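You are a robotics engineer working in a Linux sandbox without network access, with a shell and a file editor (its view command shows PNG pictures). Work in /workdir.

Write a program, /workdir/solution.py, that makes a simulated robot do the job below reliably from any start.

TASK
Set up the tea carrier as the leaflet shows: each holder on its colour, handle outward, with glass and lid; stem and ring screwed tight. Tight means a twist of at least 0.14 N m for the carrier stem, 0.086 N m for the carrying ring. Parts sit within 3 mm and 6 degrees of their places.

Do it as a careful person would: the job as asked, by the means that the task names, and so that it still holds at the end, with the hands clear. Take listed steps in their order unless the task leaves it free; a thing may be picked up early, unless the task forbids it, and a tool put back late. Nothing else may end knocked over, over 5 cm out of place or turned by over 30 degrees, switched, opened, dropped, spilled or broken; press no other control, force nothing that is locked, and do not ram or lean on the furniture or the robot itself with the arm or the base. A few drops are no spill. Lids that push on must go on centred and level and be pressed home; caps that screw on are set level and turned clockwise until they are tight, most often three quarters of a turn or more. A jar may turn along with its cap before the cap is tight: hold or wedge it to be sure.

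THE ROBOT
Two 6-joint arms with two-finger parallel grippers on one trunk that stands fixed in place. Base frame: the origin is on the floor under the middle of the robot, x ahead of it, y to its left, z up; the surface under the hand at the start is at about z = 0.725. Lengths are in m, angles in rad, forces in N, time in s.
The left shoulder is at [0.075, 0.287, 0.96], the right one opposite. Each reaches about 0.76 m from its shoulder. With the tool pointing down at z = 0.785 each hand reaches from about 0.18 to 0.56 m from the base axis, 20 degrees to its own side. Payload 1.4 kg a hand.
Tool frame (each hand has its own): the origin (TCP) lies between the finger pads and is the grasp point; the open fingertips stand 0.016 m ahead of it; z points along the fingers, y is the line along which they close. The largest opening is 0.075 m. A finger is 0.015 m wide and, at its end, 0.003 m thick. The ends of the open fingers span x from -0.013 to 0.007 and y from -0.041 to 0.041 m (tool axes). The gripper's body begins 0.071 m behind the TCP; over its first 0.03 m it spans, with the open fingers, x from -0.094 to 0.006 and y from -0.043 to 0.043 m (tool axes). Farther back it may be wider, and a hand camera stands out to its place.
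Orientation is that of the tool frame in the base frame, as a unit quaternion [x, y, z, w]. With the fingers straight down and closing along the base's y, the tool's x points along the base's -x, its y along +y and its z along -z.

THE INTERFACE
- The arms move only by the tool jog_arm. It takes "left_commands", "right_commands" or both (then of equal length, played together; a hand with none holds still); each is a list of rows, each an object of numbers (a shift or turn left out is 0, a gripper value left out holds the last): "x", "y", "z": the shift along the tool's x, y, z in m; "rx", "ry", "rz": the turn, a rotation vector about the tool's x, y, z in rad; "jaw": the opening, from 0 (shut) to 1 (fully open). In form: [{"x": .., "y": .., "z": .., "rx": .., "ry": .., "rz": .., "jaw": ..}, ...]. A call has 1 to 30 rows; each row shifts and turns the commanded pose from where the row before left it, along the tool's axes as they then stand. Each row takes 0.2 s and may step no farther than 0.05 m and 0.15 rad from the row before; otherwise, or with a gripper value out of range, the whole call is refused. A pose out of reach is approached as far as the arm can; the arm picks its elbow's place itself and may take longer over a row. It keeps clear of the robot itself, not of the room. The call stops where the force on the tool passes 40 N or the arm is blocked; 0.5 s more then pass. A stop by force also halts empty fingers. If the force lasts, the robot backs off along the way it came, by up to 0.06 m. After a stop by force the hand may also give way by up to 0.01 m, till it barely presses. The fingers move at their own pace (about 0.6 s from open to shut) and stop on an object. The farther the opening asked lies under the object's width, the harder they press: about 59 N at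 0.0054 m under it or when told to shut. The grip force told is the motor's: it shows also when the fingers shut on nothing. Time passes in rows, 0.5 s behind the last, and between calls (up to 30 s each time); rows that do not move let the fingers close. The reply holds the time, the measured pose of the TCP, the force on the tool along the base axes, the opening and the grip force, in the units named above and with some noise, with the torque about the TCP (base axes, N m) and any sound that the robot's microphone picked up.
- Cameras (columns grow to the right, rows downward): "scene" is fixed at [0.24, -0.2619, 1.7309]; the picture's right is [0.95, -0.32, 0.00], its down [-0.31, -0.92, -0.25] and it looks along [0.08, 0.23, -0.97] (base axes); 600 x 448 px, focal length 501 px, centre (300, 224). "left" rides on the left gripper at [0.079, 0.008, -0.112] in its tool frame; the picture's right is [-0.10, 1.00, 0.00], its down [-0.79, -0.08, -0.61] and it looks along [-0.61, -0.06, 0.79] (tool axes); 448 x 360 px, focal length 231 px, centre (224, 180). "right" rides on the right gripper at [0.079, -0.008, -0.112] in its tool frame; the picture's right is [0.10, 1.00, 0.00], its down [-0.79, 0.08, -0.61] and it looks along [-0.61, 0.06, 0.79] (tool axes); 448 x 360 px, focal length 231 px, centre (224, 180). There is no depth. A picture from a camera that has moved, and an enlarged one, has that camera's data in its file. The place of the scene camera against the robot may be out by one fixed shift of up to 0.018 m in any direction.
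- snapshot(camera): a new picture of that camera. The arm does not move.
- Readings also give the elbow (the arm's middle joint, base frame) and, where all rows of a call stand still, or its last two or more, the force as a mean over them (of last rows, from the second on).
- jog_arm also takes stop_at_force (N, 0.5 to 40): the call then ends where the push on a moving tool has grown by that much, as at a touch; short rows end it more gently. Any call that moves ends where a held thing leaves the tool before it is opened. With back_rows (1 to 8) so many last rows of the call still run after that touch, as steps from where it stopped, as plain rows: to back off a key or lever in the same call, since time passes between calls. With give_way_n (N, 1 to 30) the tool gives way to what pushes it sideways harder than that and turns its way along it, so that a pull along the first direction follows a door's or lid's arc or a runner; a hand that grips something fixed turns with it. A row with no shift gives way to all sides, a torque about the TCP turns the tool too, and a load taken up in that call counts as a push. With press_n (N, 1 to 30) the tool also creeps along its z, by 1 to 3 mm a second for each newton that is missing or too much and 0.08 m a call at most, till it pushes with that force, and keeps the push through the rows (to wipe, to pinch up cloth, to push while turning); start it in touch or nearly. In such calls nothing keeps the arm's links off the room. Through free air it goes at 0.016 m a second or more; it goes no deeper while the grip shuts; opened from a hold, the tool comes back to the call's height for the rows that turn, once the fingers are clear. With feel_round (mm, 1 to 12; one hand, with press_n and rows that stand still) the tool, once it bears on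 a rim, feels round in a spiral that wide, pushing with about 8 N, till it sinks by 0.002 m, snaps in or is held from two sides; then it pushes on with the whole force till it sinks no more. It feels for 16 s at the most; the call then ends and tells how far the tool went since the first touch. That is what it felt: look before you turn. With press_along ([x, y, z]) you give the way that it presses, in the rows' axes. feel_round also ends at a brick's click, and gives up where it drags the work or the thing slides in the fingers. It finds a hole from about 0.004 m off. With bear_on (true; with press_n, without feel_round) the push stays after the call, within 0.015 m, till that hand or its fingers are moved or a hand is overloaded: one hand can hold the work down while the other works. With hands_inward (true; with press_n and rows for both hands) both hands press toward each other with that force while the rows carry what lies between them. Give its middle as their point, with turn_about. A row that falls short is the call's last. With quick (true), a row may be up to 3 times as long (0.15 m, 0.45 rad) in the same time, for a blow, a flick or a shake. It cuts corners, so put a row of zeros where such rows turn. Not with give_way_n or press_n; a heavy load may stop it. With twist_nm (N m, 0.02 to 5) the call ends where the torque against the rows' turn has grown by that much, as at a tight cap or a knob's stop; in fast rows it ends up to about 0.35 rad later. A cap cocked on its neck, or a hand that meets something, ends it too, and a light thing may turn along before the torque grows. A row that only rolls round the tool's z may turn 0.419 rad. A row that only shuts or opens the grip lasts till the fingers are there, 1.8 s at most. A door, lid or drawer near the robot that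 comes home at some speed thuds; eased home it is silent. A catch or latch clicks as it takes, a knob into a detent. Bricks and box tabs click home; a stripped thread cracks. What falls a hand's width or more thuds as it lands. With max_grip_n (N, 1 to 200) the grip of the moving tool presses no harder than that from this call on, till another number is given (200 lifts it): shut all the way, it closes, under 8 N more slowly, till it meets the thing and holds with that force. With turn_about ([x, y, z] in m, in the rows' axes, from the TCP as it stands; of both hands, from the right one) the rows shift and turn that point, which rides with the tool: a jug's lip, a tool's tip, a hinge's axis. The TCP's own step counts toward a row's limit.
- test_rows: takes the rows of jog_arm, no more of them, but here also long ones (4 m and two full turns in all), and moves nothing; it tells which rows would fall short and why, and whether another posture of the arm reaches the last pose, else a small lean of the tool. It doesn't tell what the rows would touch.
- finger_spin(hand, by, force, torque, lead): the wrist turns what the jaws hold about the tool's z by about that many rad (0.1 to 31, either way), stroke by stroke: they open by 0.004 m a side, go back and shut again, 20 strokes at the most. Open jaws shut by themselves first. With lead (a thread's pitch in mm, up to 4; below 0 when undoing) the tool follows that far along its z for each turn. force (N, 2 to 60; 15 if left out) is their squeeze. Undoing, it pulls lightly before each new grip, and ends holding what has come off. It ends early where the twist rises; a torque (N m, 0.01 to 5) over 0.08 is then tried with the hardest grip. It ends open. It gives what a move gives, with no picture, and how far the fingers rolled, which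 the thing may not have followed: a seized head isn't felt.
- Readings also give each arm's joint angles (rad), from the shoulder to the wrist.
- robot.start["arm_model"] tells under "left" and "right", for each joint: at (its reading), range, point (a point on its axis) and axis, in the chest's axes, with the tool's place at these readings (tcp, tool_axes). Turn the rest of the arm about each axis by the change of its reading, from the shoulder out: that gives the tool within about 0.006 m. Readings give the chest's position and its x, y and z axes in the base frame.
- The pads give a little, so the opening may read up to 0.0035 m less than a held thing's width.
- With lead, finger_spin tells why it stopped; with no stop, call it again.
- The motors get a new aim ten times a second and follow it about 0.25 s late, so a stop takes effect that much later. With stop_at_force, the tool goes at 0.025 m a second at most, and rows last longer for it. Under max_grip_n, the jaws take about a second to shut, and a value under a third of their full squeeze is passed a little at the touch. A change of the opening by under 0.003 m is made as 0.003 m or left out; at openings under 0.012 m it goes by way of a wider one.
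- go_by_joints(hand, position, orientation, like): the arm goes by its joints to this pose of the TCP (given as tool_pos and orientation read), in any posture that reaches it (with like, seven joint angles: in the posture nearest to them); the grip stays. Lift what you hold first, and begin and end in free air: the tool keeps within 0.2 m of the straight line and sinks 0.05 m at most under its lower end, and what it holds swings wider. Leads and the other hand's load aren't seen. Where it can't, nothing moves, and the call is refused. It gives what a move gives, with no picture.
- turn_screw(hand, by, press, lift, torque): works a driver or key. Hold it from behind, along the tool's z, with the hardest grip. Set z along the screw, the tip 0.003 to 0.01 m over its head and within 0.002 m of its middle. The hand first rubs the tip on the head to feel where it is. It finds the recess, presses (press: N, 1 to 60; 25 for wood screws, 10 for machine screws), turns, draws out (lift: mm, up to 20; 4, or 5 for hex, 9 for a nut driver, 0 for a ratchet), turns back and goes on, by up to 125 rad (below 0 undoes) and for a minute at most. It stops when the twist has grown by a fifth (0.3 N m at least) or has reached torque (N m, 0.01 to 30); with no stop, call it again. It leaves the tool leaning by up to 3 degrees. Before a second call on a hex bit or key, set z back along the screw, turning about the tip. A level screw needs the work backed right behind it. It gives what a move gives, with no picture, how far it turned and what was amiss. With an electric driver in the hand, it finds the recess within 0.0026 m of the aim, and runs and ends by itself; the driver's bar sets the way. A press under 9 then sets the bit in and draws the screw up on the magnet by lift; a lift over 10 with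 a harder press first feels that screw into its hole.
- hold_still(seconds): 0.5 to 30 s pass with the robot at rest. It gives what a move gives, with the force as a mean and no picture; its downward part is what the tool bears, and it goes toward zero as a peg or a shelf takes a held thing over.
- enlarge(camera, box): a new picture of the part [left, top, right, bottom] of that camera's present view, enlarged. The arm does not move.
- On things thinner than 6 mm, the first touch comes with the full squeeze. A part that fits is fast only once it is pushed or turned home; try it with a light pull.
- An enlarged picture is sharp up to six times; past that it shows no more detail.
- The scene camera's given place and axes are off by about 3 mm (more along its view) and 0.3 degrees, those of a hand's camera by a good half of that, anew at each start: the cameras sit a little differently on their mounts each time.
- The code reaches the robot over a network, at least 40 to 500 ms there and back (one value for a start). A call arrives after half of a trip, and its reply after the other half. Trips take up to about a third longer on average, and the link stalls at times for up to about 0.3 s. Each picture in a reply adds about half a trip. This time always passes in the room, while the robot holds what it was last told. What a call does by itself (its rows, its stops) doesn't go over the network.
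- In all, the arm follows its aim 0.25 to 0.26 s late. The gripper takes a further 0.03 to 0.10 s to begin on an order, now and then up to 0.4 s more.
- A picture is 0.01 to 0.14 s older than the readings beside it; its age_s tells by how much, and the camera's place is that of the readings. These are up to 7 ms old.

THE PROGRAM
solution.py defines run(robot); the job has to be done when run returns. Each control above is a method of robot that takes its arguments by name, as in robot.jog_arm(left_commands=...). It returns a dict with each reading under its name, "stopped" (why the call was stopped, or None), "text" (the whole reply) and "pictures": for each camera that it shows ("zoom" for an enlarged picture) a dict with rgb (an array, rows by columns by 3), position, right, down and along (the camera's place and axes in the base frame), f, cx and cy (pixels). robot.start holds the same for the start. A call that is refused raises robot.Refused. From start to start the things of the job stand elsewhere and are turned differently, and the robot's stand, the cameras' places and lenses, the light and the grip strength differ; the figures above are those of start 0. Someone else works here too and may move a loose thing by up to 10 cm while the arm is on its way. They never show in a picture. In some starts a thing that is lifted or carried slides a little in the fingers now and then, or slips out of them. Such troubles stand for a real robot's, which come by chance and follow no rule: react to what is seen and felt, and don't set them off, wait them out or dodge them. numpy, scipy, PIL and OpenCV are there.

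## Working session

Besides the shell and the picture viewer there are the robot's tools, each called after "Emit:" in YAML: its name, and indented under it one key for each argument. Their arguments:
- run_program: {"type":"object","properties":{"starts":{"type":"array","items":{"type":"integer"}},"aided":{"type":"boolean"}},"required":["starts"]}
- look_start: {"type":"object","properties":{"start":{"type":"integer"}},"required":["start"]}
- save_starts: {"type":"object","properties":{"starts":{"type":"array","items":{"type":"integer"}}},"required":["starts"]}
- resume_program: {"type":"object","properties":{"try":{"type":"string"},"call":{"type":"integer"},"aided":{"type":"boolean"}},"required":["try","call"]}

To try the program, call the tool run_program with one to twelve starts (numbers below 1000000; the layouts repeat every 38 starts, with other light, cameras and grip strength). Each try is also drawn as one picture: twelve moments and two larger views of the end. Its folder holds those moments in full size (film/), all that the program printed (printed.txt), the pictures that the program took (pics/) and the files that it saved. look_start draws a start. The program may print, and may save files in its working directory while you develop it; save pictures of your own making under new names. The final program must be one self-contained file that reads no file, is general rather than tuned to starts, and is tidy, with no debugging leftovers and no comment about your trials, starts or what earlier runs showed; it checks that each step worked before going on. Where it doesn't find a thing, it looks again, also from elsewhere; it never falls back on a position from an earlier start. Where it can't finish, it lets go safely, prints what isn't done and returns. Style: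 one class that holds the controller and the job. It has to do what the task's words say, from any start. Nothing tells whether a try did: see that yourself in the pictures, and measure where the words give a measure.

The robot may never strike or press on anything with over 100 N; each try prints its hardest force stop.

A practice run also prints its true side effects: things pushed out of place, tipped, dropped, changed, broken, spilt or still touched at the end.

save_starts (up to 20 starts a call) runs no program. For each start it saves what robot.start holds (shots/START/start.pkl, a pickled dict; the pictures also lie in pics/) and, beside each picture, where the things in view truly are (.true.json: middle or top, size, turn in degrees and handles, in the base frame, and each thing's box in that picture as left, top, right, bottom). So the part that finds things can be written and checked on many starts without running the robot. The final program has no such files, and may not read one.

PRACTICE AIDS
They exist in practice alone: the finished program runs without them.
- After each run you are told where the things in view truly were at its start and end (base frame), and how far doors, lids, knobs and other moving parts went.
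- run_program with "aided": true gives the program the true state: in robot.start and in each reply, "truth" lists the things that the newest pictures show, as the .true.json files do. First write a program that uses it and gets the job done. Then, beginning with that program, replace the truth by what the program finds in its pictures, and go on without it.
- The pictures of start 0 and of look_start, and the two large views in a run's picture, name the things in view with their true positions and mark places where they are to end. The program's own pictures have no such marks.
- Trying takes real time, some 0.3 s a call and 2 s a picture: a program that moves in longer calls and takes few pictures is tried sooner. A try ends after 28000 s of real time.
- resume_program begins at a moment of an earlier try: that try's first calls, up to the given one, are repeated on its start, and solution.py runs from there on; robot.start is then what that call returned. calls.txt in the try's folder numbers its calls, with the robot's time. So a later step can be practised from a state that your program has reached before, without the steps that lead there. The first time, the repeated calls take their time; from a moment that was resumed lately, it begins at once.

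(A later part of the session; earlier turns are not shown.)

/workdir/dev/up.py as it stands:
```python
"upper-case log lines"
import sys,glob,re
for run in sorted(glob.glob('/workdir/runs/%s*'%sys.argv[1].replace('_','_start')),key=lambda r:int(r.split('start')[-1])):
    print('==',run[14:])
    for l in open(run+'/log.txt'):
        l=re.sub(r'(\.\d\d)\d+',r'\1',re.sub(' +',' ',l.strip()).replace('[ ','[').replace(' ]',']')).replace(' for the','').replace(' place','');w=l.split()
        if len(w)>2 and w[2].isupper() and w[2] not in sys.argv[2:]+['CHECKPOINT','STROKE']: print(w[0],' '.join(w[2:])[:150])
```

Emit:
run_program:
  starts: [4,15,18,19,8,6,16,1,17,0]

```text
start 4: the program ran to its end; ended at 2006 s after 1044 calls; force stops 0; side effects: none; picture: runs/028_start4/film.png
truly, at the start (base frame, m): tea carrier middle [0.401, -0.102, 0.734], turned -93.0 degrees; red glass holder middle [0.392, 0.062, 0.743], turned 35.0 degrees; small tea glass middle [0.334, -0.28, 0.764], turned -90.0 degrees; tea lid middle [0.589, 0.074, 0.738], turned -93.0 degrees; yellow glass holder middle [0.309, 0.151, 0.743], turned -15.0 degrees; small tea glass middle [0.414, -0.272, 0.764], turned -74.0 degrees; tea lid middle [0.596, -0.008, 0.738], turned 140.0 degrees; green glass holder middle [0.287, 0.061, 0.743], turned 108.0 degrees; small tea glass middle [0.507, -0.299, 0.764], turned -84.0 degrees; tea lid middle [0.563, -0.099, 0.738], turned 85.0 degrees; blue glass holder middle [0.495, 0.08, 0.743], turned 53.0 degrees; small tea glass middle [0.297, -0.394, 0.764], turned -19.0 degrees; tea lid middle [0.599, -0.187, 0.738], turned -123.0 degrees; white glass holder middle [0.404, 0.17, 0.743], turned 59.0 degrees; small tea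 glass middle [0.396, -0.373, 0.764], turned -108.0 degrees; tea lid middle [0.608, -0.296, 0.738], turned -5.0 degrees
truly, at the end (base frame, m): tea carrier middle [0.333, -0.116, 0.734], turned -139.0 degrees; red glass holder middle [0.284, -0.06, 0.747], turned 132.0 degrees; small tea glass middle [0.291, -0.066, 0.772], turned -83.0 degrees; tea lid middle [0.399, -0.129, 0.819], turned -167.0 degrees; yellow glass holder middle [0.264, -0.145, 0.747], turned -157.0 degrees; small tea glass middle [0.272, -0.142, 0.772], turned -94.0 degrees; tea lid middle [0.522, -0.05, 0.739], turned 65.0 degrees; green glass holder middle [0.34, -0.189, 0.747], turned -84.0 degrees; small tea glass middle [0.398, -0.13, 0.772], turned -94.0 degrees; tea lid middle [0.273, -0.141, 0.819], turned 17.0 degrees; blue glass holder middle [0.405, -0.132, 0.747], turned -12.0 degrees; small tea glass middle [0.4, -0.06, 0.758], turned -74.0 degrees; tea lid middle [0.292, -0.066, 0.819], turned -137.0 degrees; white glass holder middle [0.369, -0.055, 0.752], turned 90.0 degrees; small tea glass middle [0.34, -0.181, 0.772], turned -146.0 degrees; tea lid middle [0.341, -0.181, 0.819], turned -44.0 degrees
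Mishap: the holder for the red place is not where it was
Mishap: the tray is not where it was
Not done: nothing
real 2891 cpu 199 calls 1044

start 15: the program ran to its end; ended at 2200 s after 1177 calls; force stops 0; side effects: none; picture: runs/028_start15/film.png
truly, at the start (base frame, m): tea carrier middle [0.372, -0.093, 0.734], turned -89.0 degrees; red glass holder middle [0.364, 0.077, 0.743], turned 50.0 degrees; small tea glass middle [0.274, -0.293, 0.764], turned -144.0 degrees; tea lid middle [0.546, -0.016, 0.738], turned -23.0 degrees; yellow glass holder middle [0.222, 0.179, 0.743], turned -119.0 degrees; small tea glass middle [0.36, -0.251, 0.764], turned -104.0 degrees; tea lid middle [0.668, 0.163, 0.738], turned 98.0 degrees; green glass holder middle [0.255, 0.076, 0.743], turned 50.0 degrees; small tea glass middle [0.453, -0.247, 0.764], turned 88.0 degrees; tea lid middle [0.532, -0.113, 0.738], turned -83.0 degrees; blue glass holder middle [0.472, 0.086, 0.743], turned 171.0 degrees; small tea glass middle [0.23, -0.376, 0.764], turned 83.0 degrees; tea lid middle [0.543, -0.193, 0.738], turned -97.0 degrees; white glass holder middle [0.329, 0.189, 0.743], turned -60.0 degrees; small tea glass middle [0.315, -0.387, 0.764], turned 17.0 degrees; tea lid middle [0.551, -0.303, 0.738], turned -73.0 degrees
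truly, at the end (base frame, m): tea carrier middle [0.32, -0.102, 0.734], turned -127.0 degrees; red glass holder middle [0.274, -0.056, 0.762], turned 117.0 degrees; small tea glass middle [0.401, -0.016, 0.755], turned -49.0 degrees; tea lid middle [0.506, -0.147, 0.739], turned 145.0 degrees; yellow glass holder middle [0.259, -0.145, 0.747], turned -145.0 degrees; small tea glass middle [0.394, -0.163, 0.759], turned -86.0 degrees; tea lid middle [0.266, -0.139, 0.819], turned 20.0 degrees; green glass holder middle [0.363, -0.173, 0.758], turned -85.0 degrees; small tea glass middle [0.302, -0.057, 0.762], turned 97.0 degrees; tea lid middle [0.502, -0.017, 0.739], turned -91.0 degrees; blue glass holder middle [0.417, -0.103, 0.754], turned -30.0 degrees; small tea glass middle [0.429, -0.071, 0.756], turned -178.0 degrees; tea lid middle [0.365, -0.081, 0.751], turned 17.0 degrees; white glass holder middle [0.366, -0.028, 0.759], turned 120.0 degrees; small tea glass middle [0.266, -0.14, 0.772], turned 34.0 degrees; tea lid middle [0.505, 0.02, 0.739], turned -19.0 degrees
Mishap: the tray is not where it was
Mishap: the tray was not found
Mishap: the tray was not found
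Mishap: the tray was not found
Mishap: the tray was not found
Mishap: the tray was not found
Mishap: the tray was not found
Mishap: the tray was not found
Mishap: the tray was not found
Mishap: the tray was not found
Mishap: the tray was not found
Mishap: the tray was not found
Not done: nothing
real 3076 cpu 258 calls 1177

start 18: the program ran to its end; ended at 1533 s after 896 calls; force stops 0; side effects: none; picture: runs/028_start18/film.png
truly, at the start (base frame, m): tea carrier middle [0.393, -0.142, 0.734], turned -92.0 degrees; red glass holder middle [0.407, 0.028, 0.743], turned 35.0 degrees; small tea glass middle [0.314, -0.325, 0.764], turned 65.0 degrees; tea lid middle [0.597, 0.014, 0.738], turned -85.0 degrees; yellow glass holder middle [0.301, 0.117, 0.743], turned 34.0 degrees; small tea glass middle [0.399, -0.446, 0.764], turned -11.0 degrees; tea lid middle [0.58, -0.06, 0.738], turned -90.0 degrees; green glass holder middle [0.316, 0.029, 0.743], turned 47.0 degrees; small tea glass middle [0.582, -0.327, 0.764], turned 14.0 degrees; tea lid middle [0.571, -0.148, 0.738], turned -84.0 degrees; blue glass holder middle [0.495, 0.03, 0.743], turned 53.0 degrees; small tea glass middle [0.31, -0.425, 0.764], turned -38.0 degrees; tea lid middle [0.594, -0.241, 0.738], turned -176.0 degrees; white glass holder middle [0.404, 0.12, 0.743], turned 59.0 degrees; small tea glass middle [0.464, -0.345, 0.764], turned 165.0 degrees; tea lid middle [0.671, -0.406, 0.738], turned 164.0 degrees
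truly, at the end (base frame, m): tea carrier middle [0.325, -0.146, 0.734], turned -123.0 degrees; tea lid middle [0.342, -0.082, 0.819], turned -132.0 degrees; yellow glass holder middle [0.268, -0.193, 0.747], turned -139.0 degrees; tea lid middle [0.633, -0.133, 0.739], turned -144.0 degrees; green glass holder middle [0.351, -0.216, 0.747], turned -69.0 degrees; tea lid middle [0.276, -0.186, 0.819], turned -135.0 degrees; blue glass holder middle [0.4, -0.142, 0.747], turned 7.0 degrees; small tea glass middle [0.392, -0.143, 0.772], turned -12.0 degrees; tea lid middle [0.271, -0.11, 0.819], turned 164.0 degrees; white glass holder middle [0.344, -0.075, 0.747], turned 75.0 degrees; tea lid middle [0.347, -0.208, 0.819], turned 166.0 degrees; carrier sugar bowl middle [0.508, 0.125, 0.74], turned -90.0 degrees; copper bowl cover middle [0.602, 0.123, 0.735], turned -102.0 degrees; carrier stem middle [0.325, -0.146, 0.823], turned -40.0 degrees; carrying ring middle [0.583, -0.397, 0.751], turned -90.0 degrees; stem block middle [0.522, -0.44, 0.745], turned -93.0 degrees
Mishap: the tray is not where it was
Mishap: the tray was not found
Mishap: the tray was not found
Mishap: the tray was not found
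Mishap: the tray was not found
Mishap: the tray was not found
Mishap: the tray was not found
Mishap: the tray was not found
Mishap: the tray was not found
Mishap: the tray was not found
Mishap: the tray was not found
Mishap: the tray was not found
Mishap: the tray was not found
Mishap: the tray was not found
Mishap: the tray was not found
Stopped: the step with the stem could not be finished
Not done: bowl, cover, ring
real 2107 cpu 243 calls 896

start 19: the program ran to its end; ended at 2053 s after 905 calls; force stops 0; side effects: none; picture: runs/028_start19/film.png
truly, at the start (base frame, m): tea carrier middle [0.469, -0.002, 0.734], turned -96.0 degrees; red glass holder middle [0.437, 0.178, 0.743], turned 98.0 degrees; small tea glass middle [0.346, -0.196, 0.764], turned -8.0 degrees; tea lid middle [0.791, 0.256, 0.738], turned 100.0 degrees; yellow glass holder middle [0.351, 0.268, 0.743], turned 8.0 degrees; small tea glass middle [0.429, -0.193, 0.764], turned -90.0 degrees; tea lid middle [0.654, 0.115, 0.738], turned -56.0 degrees; green glass holder middle [0.347, 0.157, 0.743], turned -2.0 degrees; small tea glass middle [0.526, -0.163, 0.764], turned -78.0 degrees; tea lid middle [0.672, 0.027, 0.738], turned -105.0 degrees; blue glass holder middle [0.547, 0.174, 0.743], turned -3.0 degrees; small tea glass middle [0.362, -0.304, 0.764], turned -36.0 degrees; tea lid middle [0.644, -0.077, 0.738], turned -92.0 degrees; white glass holder middle [0.45, 0.286, 0.743], turned -146.0 degrees; small tea glass middle [0.467, -0.289, 0.764], turned -125.0 degrees; tea lid middle [0.669, -0.276, 0.738], turned -87.0 degrees
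truly, at the end (base frame, m): tea carrier middle [0.469, -0.002, 0.734], turned -96.0 degrees; tea lid middle [0.78, 0.254, 0.739], turned 100.0 degrees; yellow glass holder middle [0.439, -0.07, 0.747], turned -114.0 degrees; tea lid middle [0.442, -0.063, 0.819], turned -79.0 degrees; green glass holder middle [0.524, -0.052, 0.747], turned -42.0 degrees; tea lid middle [0.518, -0.046, 0.819], turned -117.0 degrees; blue glass holder middle [0.533, 0.035, 0.747], turned 30.0 degrees; tea lid middle [0.403, 0.005, 0.819], turned -69.0 degrees; white glass holder middle [0.453, 0.07, 0.747], turned 102.0 degrees; small tea glass middle [0.527, 0.031, 0.772], turned -65.0 degrees; tea lid middle [0.457, 0.062, 0.819], turned -55.0 degrees; carrier sugar bowl middle [0.558, 0.275, 0.74], turned -88.0 degrees; copper bowl cover middle [0.638, 0.271, 0.735], turned -88.0 degrees; carrier stem middle [0.565, -0.247, 0.82], turned -75.0 degrees; carrying ring middle [0.646, -0.19, 0.733], turned -157.0 degrees
Mishap: the holder for the red place is not where it was
Stopped: the step with the lid could not be finished
Not done: lid for the blue place, stem, bowl, cover, ring
real 2204 cpu 431 calls 905

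start 8: the program ran to its end; ended at 1767 s after 897 calls; force stops 0; side effects: none; picture: runs/028_start8/film.png
truly, at the start (base frame, m): tea carrier middle [0.35, -0.095, 0.734], turned -90.0 degrees; red glass holder middle [0.357, 0.078, 0.743], turned 35.0 degrees; small tea glass middle [0.275, -0.242, 0.764], turned -11.0 degrees; tea lid middle [0.53, 0.075, 0.738], turned -90.0 degrees; yellow glass holder middle [0.259, 0.182, 0.743], turned 180.0 degrees; small tea glass middle [0.374, -0.253, 0.764], turned -79.0 degrees; tea lid middle [0.545, -0.011, 0.738], turned 109.0 degrees; green glass holder middle [0.258, 0.071, 0.743], turned 26.0 degrees; small tea glass middle [0.628, -0.362, 0.764], turned -21.0 degrees; tea lid middle [0.561, -0.102, 0.738], turned -91.0 degrees; blue glass holder middle [0.445, 0.08, 0.743], turned 53.0 degrees; small tea glass middle [0.235, -0.35, 0.764], turned -178.0 degrees; tea lid middle [0.51, -0.177, 0.738], turned -93.0 degrees; white glass holder middle [0.354, 0.17, 0.743], turned 59.0 degrees; small tea glass middle [0.362, -0.384, 0.764], turned 23.0 degrees; tea lid middle [0.485, -0.27, 0.738], turned -132.0 degrees
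truly, at the end (base frame, m): tea carrier middle [0.332, -0.049, 0.734], turned 142.0 degrees; red glass holder middle [0.378, 0.01, 0.747], turned 52.0 degrees; small tea glass middle [0.269, -0.067, 0.772], turned -136.0 degrees; tea lid middle [0.295, 0.007, 0.819], turned 132.0 degrees; yellow glass holder middle [0.29, 0.012, 0.747], turned 125.0 degrees; tea lid middle [0.269, -0.065, 0.819], turned -53.0 degrees; green glass holder middle [0.261, -0.07, 0.747], turned -166.0 degrees; small tea glass middle [0.331, -0.116, 0.772], turned -124.0 degrees; tea lid middle [0.33, -0.117, 0.819], turned 156.0 degrees; blue glass holder middle [0.33, -0.123, 0.747], turned -91.0 degrees; small tea glass middle [0.295, 0.006, 0.772], turned 54.0 degrees; tea lid middle [0.372, 0.003, 0.819], turned -163.0 degrees; small tea glass middle [0.373, 0.003, 0.772], turned -50.0 degrees; tea lid middle [0.394, -0.071, 0.819], turned 146.0 degrees; carrier sugar bowl middle [0.441, 0.172, 0.74], turned -96.0 degrees; copper bowl cover middle [0.561, 0.158, 0.735], turned 105.0 degrees
Mishap: the holder for the yellow place is not where it was
Mishap: the tray is not where it was
Mishap: the tray was not found
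Mishap: the tray was not found
Mishap: the tray was not found
Mishap: the tray was not found
Mishap: the tray was not found
Mishap: the tray was not found
Mishap: the tray was not found
Mishap: the tray was not found
Mishap: the tray was not found
Mishap: the tray was not found
Mishap: the tray was not found
Mishap: the tray was not found
Mishap: the tray was not found
Mishap: the tray was not found
Stopped: the step with the stem could not be finished
Not done: bowl, cover, ring
real 2110 cpu 155 calls 897

start 6: the program ran to its end; ended at 2828 s after 1429 calls; force stops 0; side effects: tr lid0 on the floor; tr lid4 on the floor; picture: runs/028_start6/film.png
truly, at the start (base frame, m): tea carrier middle [0.385, -0.045, 0.734], turned -88.0 degrees; red glass holder middle [0.377, 0.118, 0.743], turned 121.0 degrees; small tea glass middle [0.274, -0.21, 0.764], turned -57.0 degrees; tea lid middle [0.568, 0.152, 0.738], turned -87.0 degrees; yellow glass holder middle [0.316, 0.208, 0.743], turned -1.0 degrees; small tea glass middle [0.407, -0.209, 0.764], turned -93.0 degrees; tea lid middle [0.562, 0.072, 0.738], turned -82.0 degrees; green glass holder middle [0.286, 0.123, 0.743], turned 109.0 degrees; small tea glass middle [0.541, -0.211, 0.764], turned -109.0 degrees; tea lid middle [0.577, -0.015, 0.738], turned -66.0 degrees; blue glass holder middle [0.475, 0.12, 0.743], turned 42.0 degrees; small tea glass middle [0.306, -0.326, 0.764], turned 20.0 degrees; tea lid middle [0.569, -0.116, 0.738], turned 140.0 degrees; white glass holder middle [0.405, 0.219, 0.743], turned 55.0 degrees; small tea glass middle [0.427, -0.305, 0.764], turned 73.0 degrees; tea lid middle [0.616, -0.212, 0.738], turned 90.0 degrees
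truly, at the end (base frame, m): tea carrier middle [0.406, -0.088, 0.734], turned -8.0 degrees; red glass holder middle [0.396, -0.162, 0.747], turned -97.0 degrees; small tea glass middle [0.28, -0.059, 0.755], turned 67.0 degrees; tea lid middle [0.203, -0.014, 0.06], turned 136.0 degrees; yellow glass holder middle [0.474, -0.121, 0.747], turned -27.0 degrees; small tea glass middle [0.396, -0.153, 0.772], turned 22.0 degrees; tea lid middle [0.363, -0.048, 0.743], turned 14.0 degrees; green glass holder middle [0.452, -0.024, 0.755], turned 55.0 degrees; small tea glass middle [0.426, -0.015, 0.762], turned 49.0 degrees; tea lid middle [0.345, 0.116, 0.739], turned 19.0 degrees; blue glass holder middle [0.347, 0.004, 0.753], turned 80.0 degrees; small tea glass middle [0.467, -0.118, 0.772], turned 148.0 degrees; tea lid middle [0.468, -0.118, 0.819], turned -121.0 degrees; white glass holder middle [0.315, -0.088, 0.755], turned -131.0 degrees; small tea glass middle [0.307, 0.0, 0.754], turned -71.0 degrees; tea lid middle [0.128, 0.371, 0.014], turned 79.0 degrees
Mishap: the tray is not where it was
Mishap: the bowl does not go into its place
Mishap: the bowl does not go into its place
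Mishap: the bowl does not go into its place
Mishap: the bowl does not go into its place
Mishap: the bowl does not go into its place
Mishap: the right arm was stopped: stopped in row 4 (right hand): the held thing left the tool; the commanded pose is now the measured one
Not done: nothing
real 4142 cpu 321 calls 1429

start 16: the program ran to its end; ended at 473 s after 219 calls; force stops 0; side effects: none; picture: runs/028_start16/film.png
truly, at the start (base frame, m): tea carrier middle [0.35, -0.045, 0.734], turned -90.0 degrees; red glass holder middle [0.357, 0.128, 0.743], turned 35.0 degrees; small tea glass middle [0.227, -0.221, 0.764], turned 2.0 degrees; tea lid middle [0.537, 0.134, 0.738], turned -87.0 degrees; yellow glass holder middle [0.266, 0.219, 0.743], turned 41.0 degrees; small tea glass middle [0.339, -0.214, 0.764], turned -162.0 degrees; tea lid middle [0.514, 0.038, 0.738], turned -104.0 degrees; green glass holder middle [0.259, 0.128, 0.743], turned 33.0 degrees; small tea glass middle [0.424, -0.228, 0.764], turned -78.0 degrees; tea lid middle [0.552, -0.04, 0.738], turned -96.0 degrees; blue glass holder middle [0.445, 0.13, 0.743], turned 53.0 degrees; small tea glass middle [0.248, -0.301, 0.764], turned 108.0 degrees; tea lid middle [0.56, -0.133, 0.738], turned -81.0 degrees; white glass holder middle [0.354, 0.22, 0.743], turned 59.0 degrees; small tea glass middle [0.349, -0.354, 0.764], turned 43.0 degrees; tea lid middle [0.558, -0.212, 0.738], turned -102.0 degrees
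truly, at the end (base frame, m): tea carrier middle [0.35, -0.045, 0.734], turned -90.0 degrees; red glass holder middle [0.357, 0.128, 0.743], turned 35.0 degrees; small tea glass middle [0.227, -0.221, 0.764], turned 2.0 degrees; tea lid middle [0.537, 0.134, 0.738], turned -87.0 degrees; yellow glass holder middle [0.266, 0.219, 0.743], turned 41.0 degrees; small tea glass middle [0.245, -0.152, 0.764], turned 95.0 degrees; tea lid middle [0.514, 0.038, 0.738], turned -104.0 degrees; green glass holder middle [0.259, 0.128, 0.743], turned 33.0 degrees; small tea glass middle [0.325, -0.275, 0.764], turned -15.0 degrees; tea lid middle [0.552, -0.04, 0.738], turned -96.0 degrees; blue glass holder middle [0.445, 0.13, 0.743], turned 53.0 degrees; small tea glass middle [0.248, -0.301, 0.764], turned 108.0 degrees; tea lid middle [0.56, -0.133, 0.738], turned -81.0 degrees; white glass holder middle [0.354, 0.22, 0.743], turned 59.0 degrees; small tea glass middle [0.349, -0.354, 0.764], turned 43.0 degrees; tea lid middle [0.558, -0.212, 0.738], turned -102.0 degrees
real 711 cpu 171 calls 219

start 1: the program ran to its end; ended at 516 s after 218 calls; force stops 0; side effects: none; picture: runs/028_start1/film.png
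truly, at the start (base frame, m): tea carrier middle [0.465, -0.007, 0.734], turned -89.0 degrees; red glass holder middle [0.457, 0.178, 0.743], turned 35.0 degrees; small tea glass middle [0.346, -0.164, 0.764], turned -55.0 degrees; tea lid middle [0.653, 0.181, 0.738], turned -84.0 degrees; yellow glass holder middle [0.358, 0.282, 0.743], turned 105.0 degrees; small tea glass middle [0.449, -0.185, 0.764], turned 80.0 degrees; tea lid middle [0.631, 0.082, 0.738], turned 19.0 degrees; green glass holder middle [0.356, 0.153, 0.743], turned 39.0 degrees; small tea glass middle [0.528, -0.163, 0.764], turned -104.0 degrees; tea lid middle [0.63, 0.005, 0.738], turned -90.0 degrees; blue glass holder middle [0.548, 0.177, 0.743], turned 56.0 degrees; small tea glass middle [0.342, -0.3, 0.764], turned 25.0 degrees; tea lid middle [0.656, -0.079, 0.738], turned 142.0 degrees; white glass holder middle [0.454, 0.27, 0.743], turned 59.0 degrees; small tea glass middle [0.46, -0.279, 0.764], turned -82.0 degrees; tea lid middle [0.679, -0.184, 0.738], turned -15.0 degrees
truly, at the end (base frame, m): tea carrier middle [0.465, -0.007, 0.734], turned -89.0 degrees; red glass holder middle [0.457, 0.178, 0.743], turned 35.0 degrees; small tea glass middle [0.35, 0.078, 0.764], turned -69.0 degrees; tea lid middle [0.653, 0.181, 0.738], turned -84.0 degrees; yellow glass holder middle [0.358, 0.282, 0.743], turned 105.0 degrees; small tea glass middle [0.358, -0.143, 0.764], turned 138.0 degrees; tea lid middle [0.631, 0.082, 0.738], turned 19.0 degrees; green glass holder middle [0.356, 0.153, 0.743], turned 39.0 degrees; small tea glass middle [0.528, -0.163, 0.764], turned -104.0 degrees; tea lid middle [0.63, 0.005, 0.738], turned -90.0 degrees; blue glass holder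 middle [0.548, 0.177, 0.743], turned 56.0 degrees; small tea glass middle [0.342, -0.3, 0.764], turned 25.0 degrees; tea lid middle [0.656, -0.079, 0.738], turned 142.0 degrees; white glass holder middle [0.454, 0.27, 0.743], turned 59.0 degrees; small tea glass middle [0.46, -0.279, 0.764], turned -82.0 degrees; tea lid middle [0.679, -0.184, 0.738], turned -15.0 degrees
real 754 cpu 174 calls 218

start 17: the program ran to its end; ended at 451 s after 153 calls; force stops 0; side effects: none; picture: runs/028_start17/film.png
truly, at the start (base frame, m): tea carrier middle [0.419, -0.05, 0.734], turned -90.0 degrees; red glass holder middle [0.384, 0.125, 0.743], turned 126.0 degrees; small tea glass middle [0.274, -0.233, 0.764], turned -24.0 degrees; tea lid middle [0.586, 0.122, 0.738], turned -81.0 degrees; yellow glass holder middle [0.282, 0.221, 0.743], turned -55.0 degrees; small tea glass middle [0.373, -0.219, 0.764], turned -113.0 degrees; tea lid middle [0.596, 0.034, 0.738], turned -96.0 degrees; green glass holder middle [0.291, 0.112, 0.743], turned 79.0 degrees; small tea glass middle [0.496, -0.218, 0.764], turned 104.0 degrees; tea lid middle [0.594, -0.04, 0.738], turned -92.0 degrees; blue glass holder middle [0.493, 0.104, 0.743], turned 86.0 degrees; small tea glass middle [0.27, -0.33, 0.764], turned -106.0 degrees; tea lid middle [0.587, -0.119, 0.738], turned -171.0 degrees; white glass holder middle [0.393, 0.225, 0.743], turned -8.0 degrees; small tea glass middle [0.35, -0.324, 0.764], turned 155.0 degrees; tea lid middle [0.555, -0.318, 0.738], turned -76.0 degrees
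truly, at the end (base frame, m): tea carrier middle [0.419, -0.05, 0.734], turned -90.0 degrees; red glass holder middle [0.401, 0.177, 0.744], turned 113.0 degrees; small tea glass middle [0.274, -0.233, 0.764], turned -24.0 degrees; tea lid middle [0.586, 0.122, 0.738], turned -81.0 degrees; yellow glass holder middle [0.282, 0.221, 0.743], turned -55.0 degrees; small tea glass middle [0.373, -0.219, 0.764], turned -113.0 degrees; tea lid middle [0.596, 0.034, 0.738], turned -96.0 degrees; green glass holder middle [0.291, 0.112, 0.743], turned 79.0 degrees; small tea glass middle [0.496, -0.218, 0.764], turned 104.0 degrees; tea lid middle [0.594, -0.04, 0.738], turned -92.0 degrees; blue glass holder middle [0.493, 0.104, 0.743], turned 86.0 degrees; small tea glass middle [0.27, -0.33, 0.764], turned -106.0 degrees; tea lid middle [0.587, -0.119, 0.738], turned -171.0 degrees; white glass holder middle [0.392, 0.225, 0.743], turned -9.0 degrees; small tea glass middle [0.35, -0.324, 0.764], turned 155.0 degrees; tea lid middle [0.555, -0.318, 0.738], turned -76.0 degrees
real 715 cpu 220 calls 153

start 0: the program ran to its end; ended at 599 s after 299 calls; force stops 0; side effects: none; picture: runs/028_start0/film.png
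truly, at the start (base frame, m): tea carrier middle [0.353, -0.038, 0.734], turned -88.0 degrees; red glass holder middle [0.353, 0.121, 0.743], turned 10.0 degrees; small tea glass middle [0.27, -0.189, 0.764], turned 178.0 degrees; tea lid middle [0.532, 0.116, 0.738], turned -100.0 degrees; yellow glass holder middle [0.262, 0.233, 0.743], turned -62.0 degrees; small tea glass middle [0.37, -0.218, 0.764], turned -23.0 degrees; tea lid middle [0.55, 0.029, 0.738], turned -92.0 degrees; green glass holder middle [0.26, 0.137, 0.743], turned 39.0 degrees; small tea glass middle [0.555, -0.125, 0.764], turned -89.0 degrees; tea lid middle [0.559, -0.054, 0.738], turned -92.0 degrees; blue glass holder middle [0.447, 0.129, 0.743], turned 57.0 degrees; small tea glass middle [0.273, -0.349, 0.764], turned 144.0 degrees; tea lid middle [0.554, -0.231, 0.738], turned 62.0 degrees; white glass holder middle [0.354, 0.214, 0.743], turned 60.0 degrees; small tea glass middle [0.35, -0.295, 0.764], turned -90.0 degrees; tea lid middle [0.254, -0.263, 0.738], turned 2.0 degrees
truly, at the end (base frame, m): tea carrier middle [0.312, -0.034, 0.734], turned -139.0 degrees; red glass holder middle [0.353, 0.121, 0.743], turned 10.0 degrees; small tea glass middle [0.27, -0.189, 0.764], turned 178.0 degrees; tea lid middle [0.532, 0.116, 0.738], turned -100.0 degrees; yellow glass holder middle [0.262, 0.233, 0.743], turned -62.0 degrees; small tea glass middle [0.37, -0.218, 0.764], turned -23.0 degrees; tea lid middle [0.55, 0.029, 0.738], turned -92.0 degrees; green glass holder middle [0.26, 0.137, 0.743], turned 39.0 degrees; small tea glass middle [0.555, -0.125, 0.764], turned -89.0 degrees; tea lid middle [0.559, -0.054, 0.738], turned -92.0 degrees; blue glass holder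 middle [0.447, 0.129, 0.743], turned 57.0 degrees; small tea glass middle [0.273, -0.349, 0.764], turned 144.0 degrees; tea lid middle [0.554, -0.231, 0.738], turned 62.0 degrees; white glass holder middle [0.354, 0.214, 0.743], turned 60.0 degrees; small tea glass middle [0.35, -0.295, 0.764], turned -90.0 degrees; tea lid middle [0.254, -0.263, 0.738], turned 2.0 degrees
Mishap: the tray is not where it was
real 827 cpu 113 calls 299
```

```bash
cd /workdir && ls && ls dev src && wc -l src/*.py && cat up.py
```

```text
__pycache__
clean.py
dev
pics
runs
shots
solution.py
src
start0
tea.py
dev:
__pycache__
brieflog.py
build.py
cal0.py
cal1.py
cal2.py
cal3.py
cal4.py
cal5.py
det1.py
det2.py
det3.py
det4.py
det5.py
e1.py
e2.py
e3.py
ed.py
ekf1.py
exp.py
fall.py
fit.py
fric.py
geo.py
gl.py
inj.py
lib.py
m.png
m1.png
m2.png
m3.png
mm.py
mon.sh
mont.py
mv.py
plan1.py
plan2.py
plan3.py
plot.py
shapes.py
sol_dev.py
src_027
strip.py
sum.py
sv.py
sv2.py
t1.py
t10.py
t11.py
t12.py
t13.py
t14.py
t15.py
t16.py
t17.py
t18.py
t19.py
t2.py
t20.py
t21.py
t22.py
t23.py
t24.py
t25.py
t26.py
t27.py
t28.py
t29.py
t3.py
t30.py
t4.py
t5.py
t6.py
t7.py
t8.py
t9.py
tune.py
up.py
vis0.py
wrap.py

src:
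a_geometry.py
b_shapes.py
c_pictures.py
d_room.py
e_filter.py
f_moving.py
g_survey.py
h_handling.py
i_job.py
z_end.py
  137 src/a_geometry.py
  127 src/b_shapes.py
  226 src/c_pictures.py
  120 src/d_room.py
  254 src/e_filter.py
  179 src/f_moving.py
  161 src/g_survey.py
  353 src/h_handling.py
  136 src/i_job.py
    3 src/z_end.py
 1696 totalcat: up.py: No such file or directory
```

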